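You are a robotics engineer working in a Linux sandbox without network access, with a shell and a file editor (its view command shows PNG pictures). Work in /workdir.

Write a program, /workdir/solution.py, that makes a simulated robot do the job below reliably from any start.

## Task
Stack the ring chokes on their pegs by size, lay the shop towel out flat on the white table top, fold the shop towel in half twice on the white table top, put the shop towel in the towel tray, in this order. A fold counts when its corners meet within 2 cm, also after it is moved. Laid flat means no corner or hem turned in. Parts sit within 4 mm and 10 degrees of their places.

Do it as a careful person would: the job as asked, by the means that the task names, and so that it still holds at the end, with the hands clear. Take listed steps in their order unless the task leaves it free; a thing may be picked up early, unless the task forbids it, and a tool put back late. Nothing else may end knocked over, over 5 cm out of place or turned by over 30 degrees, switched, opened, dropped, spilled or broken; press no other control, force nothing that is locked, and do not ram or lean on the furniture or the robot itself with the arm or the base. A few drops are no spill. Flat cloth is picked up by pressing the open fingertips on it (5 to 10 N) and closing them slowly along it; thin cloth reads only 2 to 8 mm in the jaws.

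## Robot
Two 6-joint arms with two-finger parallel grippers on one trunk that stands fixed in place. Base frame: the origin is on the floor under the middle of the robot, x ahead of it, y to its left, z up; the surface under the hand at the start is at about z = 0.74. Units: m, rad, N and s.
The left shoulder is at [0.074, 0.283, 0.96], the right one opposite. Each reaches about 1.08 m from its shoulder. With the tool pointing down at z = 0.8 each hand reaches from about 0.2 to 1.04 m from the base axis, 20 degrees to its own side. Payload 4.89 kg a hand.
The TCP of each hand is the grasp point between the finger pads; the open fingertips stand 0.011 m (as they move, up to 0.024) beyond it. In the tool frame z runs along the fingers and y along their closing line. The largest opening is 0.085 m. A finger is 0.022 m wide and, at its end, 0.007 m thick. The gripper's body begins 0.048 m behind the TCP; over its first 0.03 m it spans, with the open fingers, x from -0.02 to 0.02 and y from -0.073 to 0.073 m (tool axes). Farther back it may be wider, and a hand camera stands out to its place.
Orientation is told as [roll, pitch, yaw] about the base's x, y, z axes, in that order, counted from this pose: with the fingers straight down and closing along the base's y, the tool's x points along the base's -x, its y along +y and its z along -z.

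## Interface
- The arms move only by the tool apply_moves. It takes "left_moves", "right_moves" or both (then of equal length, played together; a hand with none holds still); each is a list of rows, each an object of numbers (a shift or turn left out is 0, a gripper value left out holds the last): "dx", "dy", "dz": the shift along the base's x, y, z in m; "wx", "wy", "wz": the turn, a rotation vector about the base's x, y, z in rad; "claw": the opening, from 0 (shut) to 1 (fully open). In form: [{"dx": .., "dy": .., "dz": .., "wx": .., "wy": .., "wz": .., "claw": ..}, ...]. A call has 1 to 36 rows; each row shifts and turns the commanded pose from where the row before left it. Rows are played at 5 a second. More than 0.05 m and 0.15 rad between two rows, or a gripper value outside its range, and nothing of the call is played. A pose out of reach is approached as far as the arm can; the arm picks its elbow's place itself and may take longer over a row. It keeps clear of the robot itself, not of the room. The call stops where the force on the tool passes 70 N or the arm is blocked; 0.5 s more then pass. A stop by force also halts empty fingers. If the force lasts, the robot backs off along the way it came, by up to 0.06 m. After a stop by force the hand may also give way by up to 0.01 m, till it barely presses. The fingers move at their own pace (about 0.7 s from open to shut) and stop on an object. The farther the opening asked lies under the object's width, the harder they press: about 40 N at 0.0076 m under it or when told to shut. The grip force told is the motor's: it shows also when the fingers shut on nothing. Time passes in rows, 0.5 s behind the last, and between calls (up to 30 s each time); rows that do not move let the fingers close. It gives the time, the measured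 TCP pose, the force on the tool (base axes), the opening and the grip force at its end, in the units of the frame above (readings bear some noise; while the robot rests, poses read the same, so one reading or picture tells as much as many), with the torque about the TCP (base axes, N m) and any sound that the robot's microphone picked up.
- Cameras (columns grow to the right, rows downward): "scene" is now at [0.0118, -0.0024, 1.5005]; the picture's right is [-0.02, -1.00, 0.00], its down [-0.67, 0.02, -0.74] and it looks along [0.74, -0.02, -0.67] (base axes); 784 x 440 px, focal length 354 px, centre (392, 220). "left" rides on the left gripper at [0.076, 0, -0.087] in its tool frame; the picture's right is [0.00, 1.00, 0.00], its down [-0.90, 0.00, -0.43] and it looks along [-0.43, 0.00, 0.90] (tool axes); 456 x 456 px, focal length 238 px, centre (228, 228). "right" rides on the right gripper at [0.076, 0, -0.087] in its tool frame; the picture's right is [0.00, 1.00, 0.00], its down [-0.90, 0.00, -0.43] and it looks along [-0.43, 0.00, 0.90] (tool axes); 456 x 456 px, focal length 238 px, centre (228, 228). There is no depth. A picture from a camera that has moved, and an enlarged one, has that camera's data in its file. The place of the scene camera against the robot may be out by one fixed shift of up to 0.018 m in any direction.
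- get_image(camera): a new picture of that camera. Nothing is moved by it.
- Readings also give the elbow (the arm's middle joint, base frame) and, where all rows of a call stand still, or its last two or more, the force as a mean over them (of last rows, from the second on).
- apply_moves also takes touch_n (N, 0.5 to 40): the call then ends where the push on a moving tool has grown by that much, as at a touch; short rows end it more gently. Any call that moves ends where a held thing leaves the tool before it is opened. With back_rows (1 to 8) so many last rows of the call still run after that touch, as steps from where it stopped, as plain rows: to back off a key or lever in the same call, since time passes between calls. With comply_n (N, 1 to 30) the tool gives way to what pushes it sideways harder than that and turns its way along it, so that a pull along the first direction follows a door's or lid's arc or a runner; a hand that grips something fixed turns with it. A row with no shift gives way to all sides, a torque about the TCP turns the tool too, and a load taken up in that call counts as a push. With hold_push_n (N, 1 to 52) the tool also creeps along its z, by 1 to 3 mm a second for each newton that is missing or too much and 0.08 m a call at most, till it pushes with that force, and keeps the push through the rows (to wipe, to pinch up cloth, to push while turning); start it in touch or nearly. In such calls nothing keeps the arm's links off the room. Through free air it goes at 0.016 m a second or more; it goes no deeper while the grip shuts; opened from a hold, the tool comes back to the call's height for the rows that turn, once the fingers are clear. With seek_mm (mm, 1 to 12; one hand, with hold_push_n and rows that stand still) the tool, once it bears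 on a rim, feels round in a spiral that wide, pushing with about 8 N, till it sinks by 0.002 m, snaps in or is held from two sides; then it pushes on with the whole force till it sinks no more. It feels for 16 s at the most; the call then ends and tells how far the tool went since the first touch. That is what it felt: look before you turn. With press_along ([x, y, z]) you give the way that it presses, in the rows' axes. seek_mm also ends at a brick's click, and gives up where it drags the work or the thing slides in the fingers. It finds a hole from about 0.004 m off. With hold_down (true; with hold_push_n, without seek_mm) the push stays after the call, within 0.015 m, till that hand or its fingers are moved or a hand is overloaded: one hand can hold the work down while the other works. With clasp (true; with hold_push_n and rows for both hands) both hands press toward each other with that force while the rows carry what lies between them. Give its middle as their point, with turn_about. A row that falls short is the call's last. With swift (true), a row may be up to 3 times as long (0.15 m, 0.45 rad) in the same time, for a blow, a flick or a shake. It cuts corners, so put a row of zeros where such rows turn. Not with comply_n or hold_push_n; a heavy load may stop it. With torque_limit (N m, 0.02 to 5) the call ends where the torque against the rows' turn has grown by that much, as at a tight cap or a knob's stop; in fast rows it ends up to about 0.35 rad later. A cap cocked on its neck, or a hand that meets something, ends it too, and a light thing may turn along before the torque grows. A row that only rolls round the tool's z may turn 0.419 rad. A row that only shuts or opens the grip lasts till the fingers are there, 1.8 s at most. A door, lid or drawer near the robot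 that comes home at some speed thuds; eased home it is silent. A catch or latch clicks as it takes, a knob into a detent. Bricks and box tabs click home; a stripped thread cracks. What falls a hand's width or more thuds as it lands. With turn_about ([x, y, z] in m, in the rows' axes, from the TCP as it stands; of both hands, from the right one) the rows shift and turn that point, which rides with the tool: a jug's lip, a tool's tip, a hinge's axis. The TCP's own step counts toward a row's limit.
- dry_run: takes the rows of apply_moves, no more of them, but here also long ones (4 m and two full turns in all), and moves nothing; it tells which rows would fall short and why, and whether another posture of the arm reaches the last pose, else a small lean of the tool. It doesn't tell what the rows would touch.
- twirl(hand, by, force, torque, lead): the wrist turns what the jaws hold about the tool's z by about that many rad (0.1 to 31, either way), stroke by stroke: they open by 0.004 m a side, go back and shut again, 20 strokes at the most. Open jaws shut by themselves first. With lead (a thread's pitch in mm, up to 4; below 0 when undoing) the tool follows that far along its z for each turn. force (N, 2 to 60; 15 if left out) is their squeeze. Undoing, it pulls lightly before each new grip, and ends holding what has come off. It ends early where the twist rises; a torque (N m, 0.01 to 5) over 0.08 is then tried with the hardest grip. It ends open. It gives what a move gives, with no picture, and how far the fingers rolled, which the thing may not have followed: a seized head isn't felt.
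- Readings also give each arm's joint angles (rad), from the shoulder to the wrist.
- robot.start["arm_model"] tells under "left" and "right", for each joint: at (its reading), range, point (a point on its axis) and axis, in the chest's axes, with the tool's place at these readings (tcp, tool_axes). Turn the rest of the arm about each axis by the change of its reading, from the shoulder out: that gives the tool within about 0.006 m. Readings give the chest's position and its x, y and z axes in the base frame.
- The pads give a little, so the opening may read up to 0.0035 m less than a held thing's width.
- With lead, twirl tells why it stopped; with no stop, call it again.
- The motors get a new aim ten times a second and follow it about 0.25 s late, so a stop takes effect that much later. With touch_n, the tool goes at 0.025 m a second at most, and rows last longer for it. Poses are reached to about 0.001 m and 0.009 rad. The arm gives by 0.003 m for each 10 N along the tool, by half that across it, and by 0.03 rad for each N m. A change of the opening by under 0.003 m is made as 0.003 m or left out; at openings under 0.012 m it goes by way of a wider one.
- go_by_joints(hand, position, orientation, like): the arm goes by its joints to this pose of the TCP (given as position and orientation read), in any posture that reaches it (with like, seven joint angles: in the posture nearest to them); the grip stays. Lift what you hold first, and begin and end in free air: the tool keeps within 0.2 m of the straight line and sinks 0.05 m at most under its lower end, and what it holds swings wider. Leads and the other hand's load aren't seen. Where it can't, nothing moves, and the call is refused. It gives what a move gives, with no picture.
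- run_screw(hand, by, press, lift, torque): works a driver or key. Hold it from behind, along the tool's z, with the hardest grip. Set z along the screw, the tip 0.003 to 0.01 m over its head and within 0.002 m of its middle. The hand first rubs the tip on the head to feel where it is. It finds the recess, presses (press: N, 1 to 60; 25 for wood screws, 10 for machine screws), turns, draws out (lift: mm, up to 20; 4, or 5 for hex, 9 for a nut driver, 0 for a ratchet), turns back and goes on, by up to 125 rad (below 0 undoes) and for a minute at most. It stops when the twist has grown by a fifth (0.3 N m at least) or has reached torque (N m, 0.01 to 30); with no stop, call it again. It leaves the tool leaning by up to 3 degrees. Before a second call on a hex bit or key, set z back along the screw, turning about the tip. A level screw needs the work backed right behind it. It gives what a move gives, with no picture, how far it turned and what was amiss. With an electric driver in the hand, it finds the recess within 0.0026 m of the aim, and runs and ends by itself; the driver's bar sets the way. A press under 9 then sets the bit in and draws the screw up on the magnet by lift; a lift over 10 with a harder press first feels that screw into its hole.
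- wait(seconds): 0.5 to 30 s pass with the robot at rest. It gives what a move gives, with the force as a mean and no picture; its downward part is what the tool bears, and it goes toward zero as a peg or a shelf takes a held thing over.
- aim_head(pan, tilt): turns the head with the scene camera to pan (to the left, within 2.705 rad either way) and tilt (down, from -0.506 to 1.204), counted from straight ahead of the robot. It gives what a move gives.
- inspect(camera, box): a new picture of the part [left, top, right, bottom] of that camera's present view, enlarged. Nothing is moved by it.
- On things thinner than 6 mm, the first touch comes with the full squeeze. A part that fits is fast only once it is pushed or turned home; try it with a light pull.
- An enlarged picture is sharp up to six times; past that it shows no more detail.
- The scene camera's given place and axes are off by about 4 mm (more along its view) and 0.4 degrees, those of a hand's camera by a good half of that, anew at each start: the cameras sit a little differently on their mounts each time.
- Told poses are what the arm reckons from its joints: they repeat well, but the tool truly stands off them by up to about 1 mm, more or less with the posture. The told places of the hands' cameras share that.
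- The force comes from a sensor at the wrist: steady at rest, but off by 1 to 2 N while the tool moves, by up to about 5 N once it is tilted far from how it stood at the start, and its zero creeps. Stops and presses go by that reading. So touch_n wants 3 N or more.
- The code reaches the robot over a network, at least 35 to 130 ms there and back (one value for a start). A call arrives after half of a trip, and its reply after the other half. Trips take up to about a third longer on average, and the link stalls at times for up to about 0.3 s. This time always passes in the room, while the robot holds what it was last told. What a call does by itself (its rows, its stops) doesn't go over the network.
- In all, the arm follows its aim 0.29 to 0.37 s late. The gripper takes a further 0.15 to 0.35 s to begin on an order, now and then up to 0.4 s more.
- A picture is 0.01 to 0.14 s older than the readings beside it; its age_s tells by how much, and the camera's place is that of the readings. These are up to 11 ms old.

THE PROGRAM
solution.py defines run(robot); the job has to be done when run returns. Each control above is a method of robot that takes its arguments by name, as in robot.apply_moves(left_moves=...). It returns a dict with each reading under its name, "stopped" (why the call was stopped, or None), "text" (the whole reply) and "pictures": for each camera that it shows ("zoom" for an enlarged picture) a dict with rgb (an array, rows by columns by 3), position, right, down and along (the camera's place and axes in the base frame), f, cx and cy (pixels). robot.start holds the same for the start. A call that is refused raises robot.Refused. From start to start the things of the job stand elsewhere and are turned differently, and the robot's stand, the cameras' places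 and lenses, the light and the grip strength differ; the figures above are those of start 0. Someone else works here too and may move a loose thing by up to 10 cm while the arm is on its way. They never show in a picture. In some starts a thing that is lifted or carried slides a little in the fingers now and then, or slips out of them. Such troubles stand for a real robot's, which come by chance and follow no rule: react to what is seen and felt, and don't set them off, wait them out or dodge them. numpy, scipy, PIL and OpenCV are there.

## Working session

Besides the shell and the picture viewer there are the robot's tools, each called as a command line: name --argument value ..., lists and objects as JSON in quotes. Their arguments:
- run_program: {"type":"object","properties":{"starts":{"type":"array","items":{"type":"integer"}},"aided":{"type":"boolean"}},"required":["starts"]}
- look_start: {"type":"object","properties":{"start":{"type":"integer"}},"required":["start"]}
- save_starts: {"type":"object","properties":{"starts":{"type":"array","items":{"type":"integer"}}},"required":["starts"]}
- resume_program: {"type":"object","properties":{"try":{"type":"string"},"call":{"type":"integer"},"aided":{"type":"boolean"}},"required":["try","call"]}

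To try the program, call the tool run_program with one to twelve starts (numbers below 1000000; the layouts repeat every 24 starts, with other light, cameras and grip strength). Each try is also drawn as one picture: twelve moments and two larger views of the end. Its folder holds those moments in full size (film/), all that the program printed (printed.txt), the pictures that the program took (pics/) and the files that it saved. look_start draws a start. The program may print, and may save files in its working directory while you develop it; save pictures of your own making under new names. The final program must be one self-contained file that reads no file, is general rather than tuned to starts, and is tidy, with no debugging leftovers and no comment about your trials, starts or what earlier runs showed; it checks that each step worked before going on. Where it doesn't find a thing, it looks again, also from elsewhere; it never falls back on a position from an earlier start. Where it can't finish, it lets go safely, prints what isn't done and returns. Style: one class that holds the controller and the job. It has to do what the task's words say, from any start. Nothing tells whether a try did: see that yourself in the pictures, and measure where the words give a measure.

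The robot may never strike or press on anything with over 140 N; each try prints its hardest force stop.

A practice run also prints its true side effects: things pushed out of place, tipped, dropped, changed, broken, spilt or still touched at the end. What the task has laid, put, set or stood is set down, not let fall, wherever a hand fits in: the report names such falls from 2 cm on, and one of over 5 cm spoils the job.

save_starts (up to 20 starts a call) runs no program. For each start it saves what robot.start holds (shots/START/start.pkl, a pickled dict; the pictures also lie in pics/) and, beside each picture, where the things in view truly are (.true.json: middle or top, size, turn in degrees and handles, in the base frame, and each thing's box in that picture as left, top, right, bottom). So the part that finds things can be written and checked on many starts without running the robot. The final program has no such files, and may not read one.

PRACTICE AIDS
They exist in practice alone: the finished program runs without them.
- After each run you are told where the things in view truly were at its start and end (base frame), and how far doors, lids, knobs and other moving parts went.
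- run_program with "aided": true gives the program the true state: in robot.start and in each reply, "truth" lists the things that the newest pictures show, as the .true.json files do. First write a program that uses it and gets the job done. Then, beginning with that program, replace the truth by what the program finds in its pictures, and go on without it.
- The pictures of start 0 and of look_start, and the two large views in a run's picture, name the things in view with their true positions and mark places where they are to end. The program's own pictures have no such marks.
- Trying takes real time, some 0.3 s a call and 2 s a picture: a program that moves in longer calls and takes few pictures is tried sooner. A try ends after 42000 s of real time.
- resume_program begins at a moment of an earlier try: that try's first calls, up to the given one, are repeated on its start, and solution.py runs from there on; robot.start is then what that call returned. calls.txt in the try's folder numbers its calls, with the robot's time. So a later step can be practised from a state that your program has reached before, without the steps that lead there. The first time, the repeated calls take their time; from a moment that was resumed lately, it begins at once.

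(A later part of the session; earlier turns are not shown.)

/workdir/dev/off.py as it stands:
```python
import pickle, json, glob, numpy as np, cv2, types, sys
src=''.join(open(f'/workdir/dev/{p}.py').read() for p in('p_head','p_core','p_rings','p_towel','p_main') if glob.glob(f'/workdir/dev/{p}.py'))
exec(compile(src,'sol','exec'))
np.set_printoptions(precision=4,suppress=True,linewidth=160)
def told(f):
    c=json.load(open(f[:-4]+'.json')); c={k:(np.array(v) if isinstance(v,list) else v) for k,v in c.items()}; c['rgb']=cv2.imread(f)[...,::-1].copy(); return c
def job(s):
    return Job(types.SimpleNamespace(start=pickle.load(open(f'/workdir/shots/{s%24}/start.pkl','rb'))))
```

```bash
cd /workdir; cat dev/p_main.py dev/p_dev.py; cat dev/t10.py; cat dev/mock.py; ls; ls tries 2>/dev/null | tail -30
```

```text
    # ---------------------------------------------------------------- the job

    def release(self):
        """Lower what the hands may hold till it touches, let go of it and draw the hands back."""
        holding = [hand for hand in HANDS if self.opening(hand) > 0.0003 and self.now[f"{hand}_grasp_force"] > 5]
        if holding:
            self.travel({hand: self.reaching(hand, pose_at(np.r_[np.maximum(self.tip(hand)[:2], self.table[0] + 0.1), self.table_z + 0.1],
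                                                           self.pose(hand)[3])) for hand in holding})
            self.move({hand: [self.shifted(hand, (0, 0, -0.1))] for hand in holding}, step=0.005, touch_n=4)
            for hand in holding:
                self.grip([hand], self.opening(hand) + 0.015)
        self.park()

    def prepare(self):
        """Find the table, feel its height, correct the cameras and find the pegs."""
        self.face_table()
        self.survey()
        self.feel_table(self.table[0] + (0.13, 0.7 * np.ptp(self.table[:, 1])))
        self.calibrate(self.survey())
        table = self.find_table(self.develop("scene", self.scene))
        self.table = self.table if table is None else table
        self.find_pegs()

    def work(self):
        undone = ["stack the ring chokes", "lay the shop towel flat", "fold it twice", "put it in the towel tray"]
        try:
            self.prepare()
            self.stack_chokes()
            del undone[0]
            self.mark("RINGS")  # DEV
            self.see_workplace()
            self.feel_edge()
            for _ in range(3):
                self.lay_flat()
                self.mark("FLAT")  # DEV
                undone = undone[-2:]
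                if self.fold_once() and self.fold_again():
                    break
            else:
                raise RuntimeError("the folds did not hold")
            del undone[0]
            self.mark("FOLDED")  # DEV
            if not self.put_in_tray():
                raise RuntimeError("the shop towel does not lie folded in the tray")
            print("The job is done.")
        except (RuntimeError, self.robot.Refused) as trouble:
            print(f"Stopped, as {trouble}. Not done: {', '.join(undone)}.")
            try:
                self.release()
            except (RuntimeError, self.robot.Refused) as trouble:
                print(f"The hands could not be drawn back, as {trouble}.")


def run(robot):
    Job(robot).work()

# DEV section
import builtins, time
_log = open('log.txt', 'w')
np.set_printoptions(precision=4, suppress=True, linewidth=200, legacy='1.25')
def print(*a): builtins.print(*a, file=_log, flush=True)
class Spy:
    def __init__(s, robot):
        s.r = robot; s.start = robot.start; s.truth = robot.start.get('truth'); s.Refused = robot.Refused; s.n = 0; s.pics = 0
    def __getattr__(s, k):
        f = getattr(s.r, k)
        def g(**a):
            r = f(**a); s.n += 1
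            if r.get('truth') is not None and k in ('inspect', 'get_image'): s.truth = r['truth']
            if k == 'apply_moves':
                for l in r['text'].split('\n'):
                    if 'out of reach' in l or 'sound' in l or 'clear' in l or 'blocked' in l or 'left the tool' in l: print('   !', s.n, l[:200])
            return r
        return g
def vs_truth(self, p):
    T = [t for t in self.robot.truth or [] if 'choke' in t['name']]
    if not T: return ''
    t = min(T, key=lambda t: gap(t['centre'], p))
    return f"{t['name'][0]}{np.round((p - t['centre']) * 1000, 1)} tilt {t['tilt']}"
Job.vs_truth = vs_truth
def _tw(self): return next((t for t in self.robot.truth or [] if t['name'] == 'shop towel'), None)
def vs_towel(self, towel=None):
    t = _tw(self)
    if not t: return ''
    C = np.array(t['own_corners'])
    if towel is None:
        D = np.linalg.norm(C[:, None, :2] - C[None, :, :2], axis=-1)
        return f"open {t['lies_open']} maxgap {D.max() * 1000:.0f} " + str(np.round(C * 1000).astype(int).tolist()).replace(' ', '')
    return f"open {t['lies_open']} " + self.vs_points(towel.corners)
def vs_points(self, P):
    t = _tw(self)
    if not t: return ''
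    C = np.array(t['own_corners']); out = []
    for p in P:
        c = C[np.linalg.norm(C[:, :2] - p, axis=1).argmin()]; out.append(np.round(np.r_[c[:2] - p, c[2] - .741] * 1000).astype(int).tolist())
    return 'true-seen ' + str(out).replace(' ', '')
def state(self, hs):
    return f"t{self.now['t']:.0f} n{self.robot.n} " + ' '.join(f"{h[0]}:w{self.opening(h)*1000:.1f} {str(np.round(self.tip(h)*1000).astype(int).tolist()).replace(' ', '')} lean{np.hypot(*self.pose(h)[4:]):.2f}" for h in hs)
Job.vs_towel = vs_towel; Job.vs_points = vs_points; Job.state = state; Job.P = {}
def vs_tray(self):
    t = next((t for t in self.robot.truth or [] if t['name'] == 'towel tray' and 'centre' in t), None) or next((t for t in self.robot.truth or [] if t['name'] == 'towel tray'), None)
    return t and f"{t.get('centre', t.get('top'))} {t.get('yaw')}"
Job.vs_tray = vs_tray
import pickle
def peek(self, tag, hands=False):
    if hands:
        for h in HANDS: self.look(h, self.tip(h) + 0.06 * np.array([[1, 0, 1], [-1, 0, -0.5], [1, 0, -0.5], [-1, 0, 1]]))
    self.look_around('scene', (0.8, -0.08), 0.28, 0.76); print(' ', tag, self.state(HANDS), self.vs_towel())
def mark(self, tag):
    print(tag, self.state([]), round(time.time() - _T0), self.vs_towel())
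    pickle.dump({k: v for k, v in self.__dict__.items() if k not in ('robot', 'overview', 'now')} | {'start': {k: self.robot.start[k] for k in ('arm_model', 'chest position')}}, open('state.pkl', 'wb'))
Job.peek = peek; Job.mark = mark; _T0 = time.time()
def run(robot):
    job = Job(Spy(robot)); job.work()
    job.look_around('scene', (0.8, -0.45), 0.25); job.mark('END'); print(_tw(job))
    builtins.print(open('log.txt').read().split('\n')[-4][:200])
from mock import *
j=mkjob(); j.robot.verbose=len(sys.argv)>1; j.park(); j.tray=TRAY; j.edge=j.felt_edge=.59; j.robot.n=0; j.vs_tray=lambda:''
j.peek=lambda tag,*a:print('  ',tag,j.state(HANDS))
for h in HANDS: j.robot.st[h+'_grasp_force']=0
def seq(*T):
    T=list(T); j.see_towel=lambda *a:fake(T.pop(0))
def sh(x0,x1,y0,y1): return [(x0,y1),(x0,y0),(x1,y0+.016),(x1,y1+.016)]
seq(rect(.64,.96,-.25,0),rect(.64,.96,-.25,0),rect(.56,.89,-.25,0),rect(.6,.92,-.25,0),rect(.573,.89,-.25,0),rect(.64,.99,-.33,.1),rect(.61,1.03,-.25,.1),rect(.61,1.03,-.25,.1),rect(.573,1.0,-.25,.1),rect(.588,1.047,-.27,.08),rect(.6,1.058,-.25,.1)); print('F'); t=j.lay_flat()
seq(sh(.6,1.058,-.27,.08),sh(.573,1.031,-.27,.08),rect(.80,1.031,-.25,.1)); print('fold1'); print(j.fold_once())
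HEM_READING[2]=HEM_READING[4]=(0,1)
P=rect(.74,.92,-.14,.09)
seq(rect(.80,1.031,-.25,.1),rect(.61,.96,-.14,.09),rect(.61,.96,-.14,.09),rect(.576,.926,-.14,.09),P,P); print('fold2'); print(j.fold_again())
def tray(y): return SimpleNamespace(middle=np.array([.795,y]),along=np.array([1.,0]),half=np.array([.151,.13]))
TT=[tray(-.535),tray(-.535),tray(-.215),tray(-.215),tray(-.215),tray(-.535)]; j.see_tray=lambda:TT.pop(0)
I=rect(.7,.88,-.33,-.1)
seq(P,rect(.61,.79,-.045,.185),rect(.56,.74,-.045,.185),I,I); print('tray'); print(j.put_in_tray())
print(j.now['t'])
# kinematic mock to shake out exceptions and signs
from off import *
import builtins
class Mock:
    class Refused(Exception): pass
    def __init__(s, n=0):
        s.start = pickle.load(open(f'/workdir/shots/{n}/start.pkl','rb')); s.st = {k:v for k,v in s.start.items() if k not in('pictures','arm_model')}; s.n=0; s.truth=None; s.verbose=True
    def apply_moves(s, **k):
        s.n+=1; st=dict(s.st); st['stopped']=None; st['text']=''
        L=[len(k[h+'_moves']) for h in HANDS if h+'_moves' in k]; assert len(set(L))==1 and 1<=L[0]<=36, L
        for h in HANDS:
            for r in k.get(h+'_moves',[]):
                d=np.array([r.get(a,0) for a in ROW_KEYS]); assert np.linalg.norm(d[:3])<=.05 and np.linalg.norm(d[3:])<=.15,d
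                st[h+'_position']=np.array(st[h+'_position'])+d[:3]
                st[h+'_orientation']=(Rotation.from_rotvec(d[3:])*Rotation.from_euler('xyz',st[h+'_orientation'])).as_euler('xyz')
                if 'claw' in r: assert 0<=r['claw']<=1; st[h+'_gripper_width']=max(.002,r['claw']*.085)
        sp=gap(st['left_position'][:2],st['right_position'][:2]); T=3.0*(sp>.3)*(sp<.5)
        st['left_force']=[0,-T,0]; st['right_force']=[0,T,0]
        st['t']+=L[0]*.2+.6; s.st=st; return st
def fake(corners):
    cell=.001; mid=np.mean(corners,axis=0); steps=np.arange(-310,311)*cell
    xy=np.stack(np.meshgrid(steps,steps,indexing='ij'),-1)+mid
    m=np.zeros(xy.shape[:2],np.uint8); cv2.fillPoly(m,[np.round((np.array(corners)-xy[0,0])/cell)[:,::-1].astype(np.int32)],1)
    col=np.zeros(xy.shape[:2]+(3,),np.float32); col[m>0]=(.6,.02,0)
    return Job.towel_in(SimpleNamespace(xy=xy,cell=cell,colours=col))
def rect(x0,x1,y0,y1): return [(x0,y1),(x0,y0),(x1,y0),(x1,y1)]
def mkjob(n=0):
    j=Job(Mock(n)); j.P={}; j.table=np.array([[.6,-.77],[1.18,.51]])
    j.board=SimpleNamespace(middle=np.array([.92,.235]),across=np.array([1.,0]),half=np.array([.04,.1]))
    j.vs_towel=j.vs_points=lambda *a:''
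    j.state=lambda hs:' '.join(f"{h[0]}:{np.round(j.tip(h)*1000).astype(int).tolist()} yaw{j.pose(h)[3]:.2f} lean{np.round(j.pose(h)[4:],2)}" for h in hs)
    j.look_around=lambda *a,**k:None
    mv=j.move
    def move(paths,**k):
        r=mv(paths,**k)
        if j.robot.verbose: print('     >',j.state(paths))
        return r
    j.move=move
    return j
TRAY=SimpleNamespace(middle=np.array([.795,-.535]),along=np.array([1.,0]),corners=np.array(rect(.64,.95,-.67,-.40)),half=np.array([.155,.135]))
__pycache__
dev
pics
runs
shots
solution.py
start0
```

```bash
cd /workdir; ls runs | tail -30; cat dev/x_quick.py; head -20 dev/x7.py; cat dev/takes.py; cat dev/off.py
```

```text
018_start9
019_start0
020_start3
021_start3
022_start3
023_start3
024_start34
024_start35
024_start36
024_start37
024_start38
024_start40
024_start42
024_start43
024_start44
024_start45
024_start46
024_start47
025_start34
025_start35
025_start36
025_start37
025_start38
025_start40
025_start42
025_start43
025_start44
025_start45
025_start46
025_start47

def start_no(job):
    M={0.68195853: 0, 0.55486599: 1, 0.61155852: 2, 0.57885576: 3, 0.56176049: 4, 0.55285867: 5, 0.5183513: 6, 0.54235302: 7, 0.67415687: 8, 0.64956822: 9, 0.63737033: 10, 0.57556285: 11, 0.69096143: 12, 0.61746569: 13, 0.67575349: 14, 0.57746182: 15, 0.55845132: 16, 0.55236207: 17, 0.59376589: 18, 0.53375754: 19, 0.52436469: 20, 0.60935282: 21, 0.51826973: 22, 0.5137521: 23}
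    s=job.robot.start; k=s['left_position'][0]+s['right_position'][0]*1e-4
    return M[min(M,key=lambda a:abs(a-k))]
def quick_setup(s):
    """calibrate, then move the rings out of the lane by truth"""
    n = start_no(s); dy = 0.05 if n in (15, 17, 23) else 0
    s.face_table(); s.table_z = 0.74; s.calibrate(s.survey())
    s.table = s.find_table(s.develop('scene', s.scene))
    s.board = SimpleNamespace(middle=np.array([.92, .235 + dy]), across=np.array([1., 0]), half=np.array([.04, .1]))
    spots = [np.array([x, y + dy]) for y in (0.48, 0.42, 0.36, 0.3) for x in (0.63, 0.69, 0.75, 0.81, 0.87, 0.93)]
    for _ in range(3):
        s.survey()
        R = [t for t in s.robot.truth if 'choke' in t['name']]; P = [np.array(t['centre']) for t in R]
        if all(c[1] > 0.175 + dy for c in P): break
        for i, t in enumerate(R):
            c = P[i]
            if c[1] > 0.175 + dy: continue
            size = CHOKE_NAMES.index(t['name'].split()[0])
            spot = max((p for p in spots if not (p[0] > 0.84 and p[1] < 0.38 + dy)), key=lambda p: min(.064, min(gap(p, q[:2]) for q in P)))
            g = s.grasp_pose(c, size, np.pi / 2 if c[0] < .83 or c[1] < .09 + dy else 0.0)
            s.travel({'left': g + (0, 0, .03, 0, 0, 0)}, opening=2 * CHOKE_RADIUS[size] + 0.012, height=0.04)
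            s.move({'left': [g]}); s.grip(['left'], 0)
            e = np.r_[spot, g[2] + 0.004, g[3:]]
            s.move({'left': [g + (0, 0, .035, -0, 0, 0), np.r_[0.78, g[1], g[2] + .035, g[3:]], e + (0, 0, .035, 0, 0, 0), e]}); s.grip(['left'], 2 * CHOKE_RADIUS[size] + 0.008)
            P[i] = np.r_[spot, c[2]]
    return n
def show(job, tag, height):
    job.park(); t = job.see_towel(height)
    print(tag, job.state([]), job.vs_towel(), 'top', _tw(job) and _tw(job)['top_z'])
    return t
V = {0: dict(spin=1), 1: dict(spin=0, over3=.026), 2: dict(spin=1, flip=1, rise1=.012, rise2=.012), 3: dict(spin=0, over3=.026, flip=1, rise2=.012),
     4: dict(spin=1, over3=.02, rise2=.02), 5: dict(spin=0, over3=.032, rise1=.012, rise2=.012), 6: dict(spin=1, over3=.02, stroke=.02, rise2=.012), 7: dict(spin=0, over3=.022, stroke=.02),
     8: dict(spin=1, deep=.006, rise2=.012), 9: dict(spin=0, over3=.026, deep=.006, rise2=.02), 15: dict(spin=1, rise2=.012, stretch=.007), 17: dict(spin=0, over3=.03, flip=1, rise2=.012, stretch=.007)}
def run(robot):
    T = time.time()
    job = Job(Spy(robot))
    try:
        n = quick_setup(job); job.P = dict(passes=4, **V[n]); print(V[n])
        job.see_workplace(); job.feel_edge(); job.park(); print('edge', job.edge, job.tray.middle, job.tray.half, job.state([]), time.time() - T)
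        towel = job.lay_flat(); print('FLAT', job.state([]), job.vs_towel())
        for _ in range(2):
            if job.fold(1): break
        piece = show(job, 'F1', 0.004)
        job.turn_towel(piece, job.facing(piece, 1), 0.035)
        piece = show(job, 'T1', 0.004)
        for _ in range(2):
            if job.fold(2): break
        packet = show(job, 'F2', 0.006)
        middle, goal = packet.corners.mean(axis=0), np.array([job.edge + 0.11, job.lane(0) + 0.07])
        turn = job.facing(packet, 0) + job.P['spin'] * np.pi
import sys,re,glob,numpy as np
np.set_printoptions(linewidth=200)
for f in sorted(glob.glob(f'runs/{sys.argv[1]}_start*/log.txt')):
    L=open(f).read().split('\n'); last=None; stage='pre'; out=[]
    for l in L:
        if l.startswith('FLAT'): stage='f1'
        if l.startswith('FOLDED'): stage='tr'
        if l.startswith('  over') and stage=='f1': stage='f2'
        if l.startswith('  felt'): felt,edge=[float(v)*1000 for v in l.split()[1:3]]
        if l.startswith('  ends'): last=l
        if l.startswith('  take') and stage in sys.argv[2].split(','):
            e=[float(v) for v in re.search(r'\[(.*?)\]',last).group(1).split()]; C0=np.array(eval(last.split()[-1])); C1=np.array(eval(l.split()[-1]))
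            tips=[np.array(eval(t)) for t in re.findall(r'w[\d.]+ (\[.*?\])',l)]; w=re.findall(r'w([\d.]+)',l); s=f[-10:-8]+' '+stage
            for k,t in enumerate(tips):
                idx=[i for i in range(4) if np.linalg.norm(C1[i,:2]-t[:2])<45]
                s+=f' | {"LR"[k]} seen{edge-e[2*k]:3.0f} w{w[k]}'
                for i in idx: s+=f' c{i}: over{590-C0[i,0]:3d} z{C0[i,2]-741:3d} -> bite{(t[0]-C1[i,0])*.81+(C1[i,2]-t[2])*.58:3.0f} n{(C1[i,0]-t[0])*.58+(C1[i,2]-t[2])*.81:3.0f} m{abs(C1[i,1]-t[1]):3d};'
            print(s)
import pickle, json, glob, numpy as np, cv2, types, sys
src=''.join(open(f'/workdir/dev/{p}.py').read() for p in('p_head','p_core','p_rings','p_towel','p_main') if glob.glob(f'/workdir/dev/{p}.py'))
exec(compile(src,'sol','exec'))
np.set_printoptions(precision=4,suppress=True,linewidth=160)
def told(f):
    c=json.load(open(f[:-4]+'.json')); c={k:(np.array(v) if isinstance(v,list) else v) for k,v in c.items()}; c['rgb']=cv2.imread(f)[...,::-1].copy(); return c
def job(s):
    return Job(types.SimpleNamespace(start=pickle.load(open(f'/workdir/shots/{s%24}/start.pkl','rb'))))
```

```bash
cd /workdir; cat dev/c5.py; d=$(ls -d runs/025* | head -1); echo $d; ls $d | head; sed -n '/RINGS/,$p' $(find runs/025* -name log.txt | head -1) | cut -c1-200
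```

```text
from c2 import *
import time
JS[:]=JS[:3]; TS[:]=TS[:3]
def rv(): return ('left',(rng.choice([-.12,-.06,0.0]),rng.choice([-.25,-.15,0,.12,.22])),rng.choice([.12,.18,.26]),rng.choice([0,1.5,-1.5]))
def sc(v):
    r=ev(v,model=True); return 99 if r is None else float(np.sum(r**2))
best=[("left",(-.06,.22),.2,0),("left",(-.06,-.22),.2,0),("left",(0,-.15),.18,-1.5),("left",(0,.12),.18,-1.5),("left",(0,-.15),.18,1.5),("left",(0,.12),.18,1.5),("left",(0,0),.12,1.5)]; b=sc(best); t=time.time(); print(b)
while time.time()-t<200:
    v=list(best); v[rng.integers(len(v))]=rv(); s=sc(v)
    if s<b: best,b=v,s
print(b,ev(best,model=True),ev(best,arm=.001,model=True)); 
for v in best: print([float(x) for x in (*v[1],*v[2:])])
runs/025_start34
calls.txt
film
film.png
log.txt
pics
printed.txt
solution.py
state.pkl
RINGS t288 n171  727 open 0.45 maxgap 415 [[696,-48,741],[717,-272,741],[1051,-263,741],[1031,-48,741]]
  felt 0.5896 0.5903 [-0.1  2.7 -1.8]
  shape [-107. -122. -118. -123.] 0.455 [9. 1. 1. 3.] 33 open 0.45 true-seen [[-12,-26,0],[-6,-7,0],[-9,4,0],[-13,-13,0]]
  ends [ 697.  -44.  719. -246.] open 0.45 maxgap 415 [[696,-48,741],[717,-272,741],[1051,-263,741],[1031,-48,741]]
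  press t310 n184 l:w0.0 [730,-42,743] lean0.01 r:w0.0 [754,-242,742] lean0.01 [4.4, 6.0]
  slid t314 n185 l:w0.0 [608,56,743] lean0.00 r:w0.0 [611,-145,742] lean0.01 None
  ends [ 578.   60.  569. -141.] open 0.5 maxgap 436 [[573,53,741],[581,-168,733],[896,-240,741],[912,-50,741]]
  take t329 n195 l:w2.4 [593,58,751] lean0.96 r:w2.4 [593,-141,749] lean0.95 open 0.5 maxgap 430 [[580,51,759],[582,-168,755],[896,-240,741],[912,-50,741]]
  taut 0.3861 2.4 0.6
  laid t353 n204 l:w2.4 [960,89,764] lean0.18 r:w2.4 [960,-294,763] lean0.00 open 0.91 maxgap 543 [[957,82,779],[960,-320,776],[640,-344,741],[631,112,741]]
  shape [ 101. -110.  100. -114.] 0.988 [0. 3. 3. 5.] 14 open 0.99 true-seen [[0,0,0],[-1,-4,0],[1,-2,3],[4,1,0]]
  press t369 n211 l:w0.0 [658,85,747] lean0.48 r:w0.0 [970,-299,744] lean0.30 [4.6, 5.1]
  slid t376 n212 l:w0.0 [1030,58,746] lean0.48 r:w0.0 [628,-233,745] lean0.30 None
  shape [ -8. -14.  -4.  -4.] 0.987 [1. 0. 3. 2.] 13 open 1.0 true-seen [[0,0,0],[-6,-3,10],[3,-7,0],[3,0,0]]
  draw back 0.016
  press t389 n218 l:w0.0 [970,64,744] lean0.30 r:w0.0 [970,-244,742] lean0.09 [4.3, 5.3]
  slid t391 n219 l:w0.0 [986,63,744] lean0.30 r:w0.0 [986,-243,741] lean0.09 None
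  shape [ -0. -17.  -8.  -4.] 0.989 [1. 0. 3. 2.] 13 open 1.0 true-seen [[-1,0,0],[-8,-1,11],[4,-6,0],[3,0,0]]
  ends [ 609.   64.  627. -245.] open 1.0 maxgap 584 [[1077,-270,741],[623,-267,752],[612,84,741],[1071,79,741]]
  press t403 n226 l:w0.0 [644,66,742] lean0.01 r:w0.0 [663,-243,741] lean0.01 [4.9, 6.3]
  slid t405 n227 l:w0.0 [611,64,742] lean0.00 r:w0.0 [612,-246,741] lean0.00 None
  ends [ 577.   65.  579. -245.] open 1.0 maxgap 585 [[1027,-293,741],[572,-266,751],[580,85,741],[1039,59,741]]
  take t420 n235 l:w1.6 [594,65,750] lean0.96 r:w2.0 [593,-245,749] lean0.95 open 1.0 maxgap 576 [[1027,-293,741],[575,-259,762],[591,83,751],[1039,59,741]]
  taut 0.327 1.5 0.2
  laid t437 n243 l:w1.6 [1032,89,765] lean0.48 r:w2.0 [1031,-239,765] lean0.26 open 0.95 maxgap 577 [[608,-287,741],[1025,-251,786],[1030,107,768],[594,66,746]]
  shape [-2. -3. -4. -7.] 0.996 [4. 5. 3. 2.] 14 open 1.0 true-seen [[-3,0,5],[-1,-5,0],[5,-4,0],[3,0,0]]
FLAT t445 n247  1812 open 1.0 maxgap 589 [[609,-287,741],[1069,-247,741],[1050,104,741],[594,66,746]]
  ends [ 596.   47.  606. -263.] open 1.0 maxgap 589 [[609,-287,741],[1069,-247,741],[1050,104,741],[594,66,746]]
  press t453 n251 l:w0.0 [632,48,742] lean0.00 r:w0.0 [641,-262,741] lean0.00 [5.3, 4.0]
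  slid t455 n252 l:w0.0 [612,59,742] lean0.01 r:w0.0 [612,-253,741] lean0.01 None
  ends [ 578.   58.  577. -251.] open 1.0 maxgap 590 [[579,-276,740],[1040,-252,742],[1035,99,741],[575,78,746]]
  take t469 n260 l:w2.0 [593,59,749] lean0.95 r:w1.6 [593,-251,749] lean0.95 open 0.99 maxgap 584 [[586,-275,755],[1040,-252,742],[1035,99,741],[585,75,754]]
  plan [ 997.   74. 1018. -239.  579.   78.  580. -271. 1036. -248. 1033.   99.   -1.]
  over t475 n264 l:w2.0 [997,73,766] lean0.36 r:w1.6 [1017,-239,765] lean0.21 open 0.52 maxgap 363 [[1015,-263,774],[1040,-252,742],[1035,99,741],[994,90,774]]
  folded [  7. -16.   4.  -5.] 0.998 [5. 8. 5. 2.] 10 t483 n268  open 0.52 maxgap 360 [[1042,-261,742],[1040,-252,741],[1035,99,741],[1022,92,743]]
  press t491 n272 l:w0.0 [840,63,743] lean0.09 r:w0.0 [1002,-223,743] lean0.18 [5.5, 4.5]
  slid t499 n273 l:w0.0 [928,61,743] lean0.09 r:w0.0 [639,-96,743] lean0.18 None
  folded [-8.  5. -6. 16.] 1.016 [5. 3. 2. 1.] 15 t504 n278  open 0.52 maxgap 361 [[604,-141,741],[615,-141,741],[965,-132,741],[956,-120,743]]
  ends [ 599.   64.  602. -118.] open 0.52 maxgap 361 [[604,-141,741],[615,-141,741],[965,-132,741],[956,-120,743]]
  press t512 n282 l:w0.0 [635,64,743] lean0.00 r:w0.0 [638,-117,742] lean0.00 [5.0, 5.9]
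  slid t513 n283 l:w0.0 [612,65,743] lean0.01 r:w0.0 [611,-118,742] lean0.01 None
  ends [ 572.   65.  576. -117.] open 0.51 maxgap 363 [[577,-141,740],[588,-141,741],[940,-137,741],[930,-125,743]]
  take t529 n291 l:w2.4 [594,65,749] lean0.95 r:w2.4 [593,-117,749] lean0.95 open 0.51 maxgap 360 [[579,-138,761],[588,-139,753],[939,-137,741],[929,-126,743]]
  plan [ 908.   70.  907. -116.  582.   86.  577. -137.  935. -134.  950.   90.   -1.]
  over t533 n295 l:w2.4 [907,71,766] lean0.01 r:w2.4 [907,-116,765] lean0.01 open 0.26 maxgap 32 [[908,-137,784],[907,-137,773],[939,-137,741],[929,-126,743]]
  folded [  -0. -180.   -8. -168.] 0.509 [8. 3. 3. 1.] 22 t541 n299  open 0.26 maxgap 16 [[940,-135,744],[924,-136,746],[939,-137,741],[929,-126,743]]
  folded [ -2.  -5. -10.   8.] 1.011 [9. 3. 3. 1.] 22 t541 n300  open 0.26 maxgap 16 [[940,-135,744],[924,-136,746],[939,-137,741],[929,-126,743]]
FOLDED t541 n300  2444 open 0.26 maxgap 16 [[940,-135,744],[924,-136,746],[939,-137,741],[929,-126,743]]
  folded [ -1.  -4. -10.   8.] 1.011 [8. 3. 3. 1.] 22 t541 n302  open 0.26 maxgap 16 [[940,-135,744],[924,-136,746],[939,-137,741],[929,-126,743]]
  press t550 n305 r:w85.6 [853,-25,730] lean0.00 [4.7]
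  slid t554 n306 r:w85.2 [701,69,730] lean0.00 None
  tray [ 712. -577.  146.  128.  235.] [0.707, -0.58, 0.757] -76.0
  tray [ 691. -215.  129.  129.  250.] [0.669, -0.221, 0.744] -75.0
  ends [607. 158. 612. -29.] open 0.27 maxgap 16 [[789,-41,744],[773,-41,746],[788,-43,741],[778,-31,743]]
  press t583 n317 l:w0.0 [653,161,744] lean0.00 r:w0.0 [659,-28,744] lean0.01 [4.7, 4.0]
  slid t585 n318 l:w0.0 [607,159,744] lean0.01 r:w0.0 [608,-28,744] lean0.01 None
  ends [556. 157. 553. -27.] open 0.26 maxgap 16 [[738,-46,744],[722,-45,746],[737,-48,741],[728,-35,743]]
  take t602 n326 l:w3.6 [593,157,750] lean0.96 r:w4.0 [592,-27,749] lean0.95 open 0.24 maxgap 18 [[737,-45,744],[719,-45,746],[736,-47,741],[727,-35,743]]
  hang t611 n330 l:w3.6 [785,-125,960] lean0.55 r:w4.0 [785,-313,959] lean0.54 open 0.08 maxgap 17 [[797,-329,817],[809,-326,838],[792,-323,803],[797,-322,827]]
  in t617 n334 l:w3.6 [630,-126,767] lean0.41 r:w4.0 [629,-313,766] lean0.41 open 0.2 maxgap 21 [[760,-329,748],[742,-327,750],[758,-318,745],[742,-318,746]]
  within [-2. -4.]
  folded [ -6.  -8. -10. -11.] 0.966 [12.  3.  1. 13.] 12 t624 n342  open 0.26 maxgap 21 [[760,-328,748],[743,-327,750],[758,-317,745],[742,-318,746]]
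  tray [ 690. -215.  130.  129.  252.] [0.669, -0.221, 0.744] -75.0
  tray [  814.  -549.   127.    42. -1334.] [0.708, -0.578, 0.757] -76.0
  tray [ 709. -578.  143.  127.  233.] [0.701, -0.582, 0.757] -77.0
The job is done.
END t649 n352  3266 open 0.26 maxgap 21 [[784,-693,748],[767,-692,750],[783,-683,745],[766,-682,746]]
{'name': 'shop towel', 'centre': [0.689, -0.58, 0.749], 'corners': [[0.773, -0.466, 0.758], [0.6, -0.476, 0.761], [0.608, -0.701, 0.752], [0.784, -0.693, 0.748]], 'top_z': 0.771, 'own_corners': [[0.78
```

```bash
cd /workdir; cat dev/c2.py; cat dev/c4.py | head -40; python3 dev/takes.py 025 f1,f2 | cut -c1-260
```

```text
from off import *
rng=np.random.default_rng(0)
def cam(J,hand,pose):
    fx=J.hand_view[hand]; ax=turn_of(pose).apply(fx.axes)
    return dict(position=pose[:3]+turn_of(pose).apply(fx.position),right=ax[0],down=ax[1],along=ax[2],f=fx.f,cx=228,cy=228)
JS=[job(s) for s in (10,12,16,19,21,23)]
TS=[np.array([t.get('centre',t.get('middle')) for t in (lambda tr: tr if isinstance(tr,list) else tr['things'])(json.load(open(glob.glob(f'/workdir/shots/{s}/pics/*scene.true.json')[0]))) if 'choke' in t['name']]) for s in (10,12,16,19,21,23)]
def ev(views,arm=.0005,model=False):
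    out=[]
    for J,T in zip(JS,TS):
        mid=T[:,:2].mean(0); cams=['left','right','scene']; n=len(T); obs=[('scene',J.scene,i,-1) for i in range(n)]
        for k,(hand,sh,h,yaw) in enumerate(views):
            pose=J.within_reach(hand,np.r_[mid+sh,.74+h,yaw,0,0]); 
            if pose is None: return None
            c=cam(J,hand,pose); px=project(J.mounted(c,np.zeros(6)),T)
            obs+=[(hand,c,i,k) for i in range(n) if (px[i]>25).all() and px[i,0]<431 and px[i,1]<270]
        N=18+2*n+3*len(views); A=[];B=[]
        def jac(c,p):
            px=project(J.mounted(c,np.zeros(6)),p); return np.array([(on_level(J.mounted(c,1e-5*e),px,p[2])-p)[:2]/1e-5 for e in np.eye(6)]).T
        for name,c,i,k in obs:
            a=np.zeros((2,N)); j=jac(c,T[i]); m=cams.index(name); a[:,6*m:6*m+6]=j; a[:,18+2*i:20+2*i]=-np.eye(2)
            if k>=0: a[:,18+2*n+3*k:21+2*n+3*k]=j[:,:3]
            A.append(a/(.001 if k<0 else .0004)); B+=[.4 if k<0 else .6]*2
        A=np.vstack(A); pr=np.r_[[.003]*3,[.006]*3,[.003]*3,[.006]*3,[.012]*3,[.006]*3,[.05]*2*n,[arm]*3*len(views)]
        tp=np.r_[[.002]*3,[.004]*3,[.002]*3,[.004]*3,[.008]*3,[.005]*3,[0]*2*n,[arm]*3*len(views)]
        use=np.arange(N if model else 18+2*n); G=np.linalg.solve(A[:,use].T@A[:,use]+np.diag(pr[use]**-2.),A[:,use].T)
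        M=G@A; M[:,use]-=np.eye(len(use)); C=(M*tp**2)@M.T+(G*np.array(B)**2)@G.T; S=C[12:18,12:18]
        P=[np.array([*p,.742]) for p in((.58,-.26),(1.04,-.25),(1.04,.1),(.58,.09))]; j=[jac(J.scene,p) for p in P]
        out.append(np.r_[[np.sqrt(np.diag(x@S@x.T)) for x in (j[0],j[1],(j[1]+j[2]-j[0]-j[3])/2)]].ravel())
    return np.round(np.sqrt(np.mean(np.square(out),0))*1e3,1)
old=(("left",(-.08,0),.2,0),("left",(0,.12),.18,-1.5),("left",(.03,.03),.11,1.5),("left",(0,-.1),.16,1.5),("right",(-.06,-.12),.2,0),("right",(0,-.12),.15,1.5))
if __name__=='__main__':
  print('NRx NRy FRx FRy len rot'); print('old',ev(old),ev(old,model=True))
  for name,v in dict(
   a=(("left",(-.08,.15),.2,0),("left",(-.08,-.15),.2,0),("left",(0,.12),.18,-1.5),("left",(0,-.1),.16,1.5),("right",(-.06,-.15),.2,0),("right",(0,-.12),.15,1.5)),
   b=(("left",(-.06,.22),.2,0),("left",(-.06,-.22),.2,0),("left",(0,-.15),.18,-1.5),("left",(0,.12),.18,-1.5),("left",(0,-.15),.18,1.5),("left",(0,.12),.18,1.5)),
   c=(("left",(-.06,.22),.18,0),("left",(-.06,-.22),.18,0),("left",(0,.15),.18,1.5),("left",(0,-.2),.18,1.5),("left",(0,.1),.18,-1.5),("right",(-.06,-.2),.18,0)),
   d=(("left",(-.06,.25),.18,0),("left",(-.06,0),.12,0),("left",(-.06,-.25),.18,0),("left",(0,-.25),.18,1.5),("left",(0,.15),.18,1.5),("left",(0,.2),.18,-1.5)),
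   e=(("left",(-.06,.25),.18,0),("left",(-.06,0),.3,0),("left",(-.06,-.25),.18,0),("left",(0,-.25),.18,1.5),("left",(0,.15),.18,1.5),("left",(0,.2),.18,-1.5),("right",(-.06,-.25),.18,0)),
   ).items(): print(name,ev(v),ev(v,model=True))
from off import *
D=pickle.load(open('/tmp/cal.pkl','rb')); cams=['left','right','scene']
def solve(T,S,hp,ha,sp,sa,sn,hn,arm,loss='soft_l1'):
    spread=np.array([[hp]*3+[ha]*3]*2+[[sp]*3+[sa]*3]); n=len(T)
    def mis(v):
        m,sh,o=v[:18].reshape(3,6),v[18:18+2*n].reshape(-1,2),v[18+2*n:].reshape(-1,3); e=[(m/spread).ravel(),sh.ravel()/.05,o.ravel()/arm]
        for cam,t,px,i,k,z in S:
            e.append((on_level(Job.mounted(t,m[cams.index(cam)]+np.r_[o[k],0,0,0]*(k>0)),px,z)[:2]-T[i,:2]-sh[i])/(sn if k==0 else hn))
        return np.concatenate(e)
    v=optimize.least_squares(mis,np.zeros(18+2*n+21),loss=loss,x_scale=.003).x
    return v[:18].reshape(3,6),v[18:18+2*n].reshape(-1,2),v[18+2*n:].reshape(-1,3)
from multiprocessing import Pool
def one(a):
    s,P=a; T,S,C,px=D[s]; m,sh,o=solve(T,S,*P); Q=T[:,:2]-T[:,:2].mean(0); sc=((sh-sh.mean(0))*Q).sum()/(Q*Q).sum()
    E=np.array([on_level(Job.mounted(S[0][1],m[2]),p,c[2]+.001)[:2]-c[:2] for p,c in zip(px,C)])
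    return np.r_[sc*100,sh.mean(0)*1e3,E.ravel()*1e3,o[1:].std()*1e3]
with Pool(6) as p:
  for P in ((.003,.006,.012,.006,.001,.0004,1e-6),(.003,.006,.012,.006,.001,.0004,.0005),(.002,.004,.009,.006,.0005,.0004,.0005),(.002,.004,.009,.006,.0005,.0004,.001),(.0015,.003,.008,.005,.0005,.0004,.0005),(.002,.004,.009,.006,.0005,.0004,.0003)):
    R=np.array(p.map(one,[(s,P) for s in D])); print(P,'\n  mean',np.round(R.mean(0),1),'\n  sd  ',np.round(R.std(0),1),'\n  scale',np.round(R[:,0],1))
34 f1 | L seen 12 w2.0 c3: over 15 z  5 -> bite  9 n -1 m 16; | R seen 13 w1.6 c0: over 11 z -1 -> bite  9 n  1 m 24;
34 f2 | L seen 18 w2.4 | R seen 14 w2.4 c0: over 13 z -1 -> bite 18 n  2 m 21; c1: over  2 z  0 -> bite  6 n  0 m 22;
35 f1 | L seen 13 w2.0 c3: over 15 z  4 -> bite  9 n -0 m 21; | R seen 16 w2.0 c0: over 14 z -4 -> bite 12 n -0 m 21;
35 f2 | L seen 18 w2.9 | R seen 15 w2.9 c0: over 14 z  0 -> bite 22 n  0 m 16; c1: over  7 z  0 -> bite 13 n -1 m 12;
36 f1 | L seen 13 w1.6 c3: over 17 z  4 -> bite  1 n  1 m 13; | R seen 14 w1.6 c0: over 11 z -1 -> bite  8 n  1 m 19;
36 f2 | L seen 12 w2.3 | R seen 14 w2.9 c0: over 14 z  1 -> bite 20 n  2 m 17; c1: over  4 z  0 -> bite  8 n  1 m 12;
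37 f1 | L seen 12 w1.9 c3: over 16 z  3 -> bite 14 n -0 m 18; | R seen 15 w1.5 c0: over 13 z -1 -> bite  8 n  1 m 24;
37 f2 | L seen 17 w2.2 | R seen 13 w2.2 c0: over 12 z  2 -> bite 17 n -0 m 20; c1: over  1 z  1 -> bite  4 n -0 m 15;
37 f2 | L seen 16 w3.0 | R seen 13 w2.2 c0: over 13 z  2 -> bite 17 n -0 m 20; c1: over  1 z  1 -> bite  4 n -0 m 16;
38 f1 | L seen 13 w2.0 c3: over 15 z  6 -> bite -4 n  0 m 13; | R seen 18 w2.0 c0: over 15 z -5 -> bite 14 n -0 m 22;
38 f2 | L seen 14 w3.2 | R seen 17 w2.9 c0: over 14 z  1 -> bite 21 n -0 m 17; c1: over 13 z -1 -> bite 17 n -1 m 10;
40 f1 | L seen 12 w2.1 c3: over 15 z  4 -> bite  9 n -0 m 17; | R seen 13 w2.1 c0: over 12 z -2 -> bite  9 n -1 m 26;
40 f2 | L seen 17 w2.4 | R seen 14 w2.8 c0: over 14 z  3 -> bite 18 n  2 m 24; c1: over  9 z  1 -> bite 11 n  0 m 21;
42 f1 | L seen 13 w2.0 c3: over 17 z  8 -> bite 14 n -0 m 19; | R seen 16 w2.0 c0: over 13 z -3 -> bite 13 n -1 m 21;
42 f2 | L seen 12 w0.0 | R seen 12 w2.3 c0: over 14 z  1 -> bite 16 n -0 m 17; c1: over  6 z  0 -> bite  5 n -1 m 13;
42 f2 | L seen 16 w1.7 | R seen 13 w2.9 c0: over 14 z  0 -> bite 17 n -0 m 17; c1: over  7 z -1 -> bite  7 n -1 m 13;
42 f2 | L seen 14 w2.0 | R seen 12 w2.3 c0: over 15 z  1 -> bite 16 n  1 m 17; c1: over  6 z  0 -> bite  6 n -0 m 15;
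43 f1 | L seen 12 w1.9 c3: over 16 z  4 -> bite 14 n  0 m 17; | R seen 12 w1.6 c0: over 11 z -1 -> bite  8 n -2 m 27;
43 f2 | L seen 18 w2.4 | R seen 13 w2.4 c0: over 14 z  4 -> bite 19 n  1 m 24; c1: over  5 z  3 -> bite  9 n -0 m 23;
44 f1 | L seen 12 w2.1 c3: over 16 z  5 -> bite 15 n  0 m 18; | R seen 13 w2.1 c0: over 13 z -2 -> bite 10 n  0 m 25;
44 f2 | L seen 19 w2.7 | R seen 13 w2.7 c0: over 13 z  3 -> bite 20 n  0 m 21; c1: over  2 z  2 -> bite  7 n -1 m 19;
45 f1 | L seen 12 w1.9 c3: over 15 z  4 -> bite 10 n  2 m 18; | R seen 16 w1.9 c0: over 15 z -6 -> bite 16 n -0 m 25;
45 f2 | L seen 13 w2.8 | R seen 15 w2.8 c0: over 16 z  3 -> bite 24 n  0 m 18; c1: over 12 z  0 -> bite 15 n -1 m 12;
46 f1 | L seen 12 w1.9 c3: over 13 z  4 -> bite 11 n  0 m 19; | R seen 18 w1.6 c0: over 14 z -4 -> bite 12 n -0 m 21;
46 f2 | L seen 17 w2.4 | R seen 14 w2.7 c0: over 13 z  1 -> bite 14 n -0 m 19; c1: over  7 z  0 -> bite  7 n -1 m 18;
47 f1 | L seen 12 w1.9 c3: over 14 z  2 -> bite  9 n -0 m 18; | R seen 13 w1.5 c0: over 12 z -2 -> bite 11 n -0 m 19;
47 f2 | L seen 12 w2.8 | R seen 13 w2.8 c0: over 14 z  0 -> bite 21 n -0 m 14; c1: over  8 z -1 -> bite 13 n -1 m  6;
```

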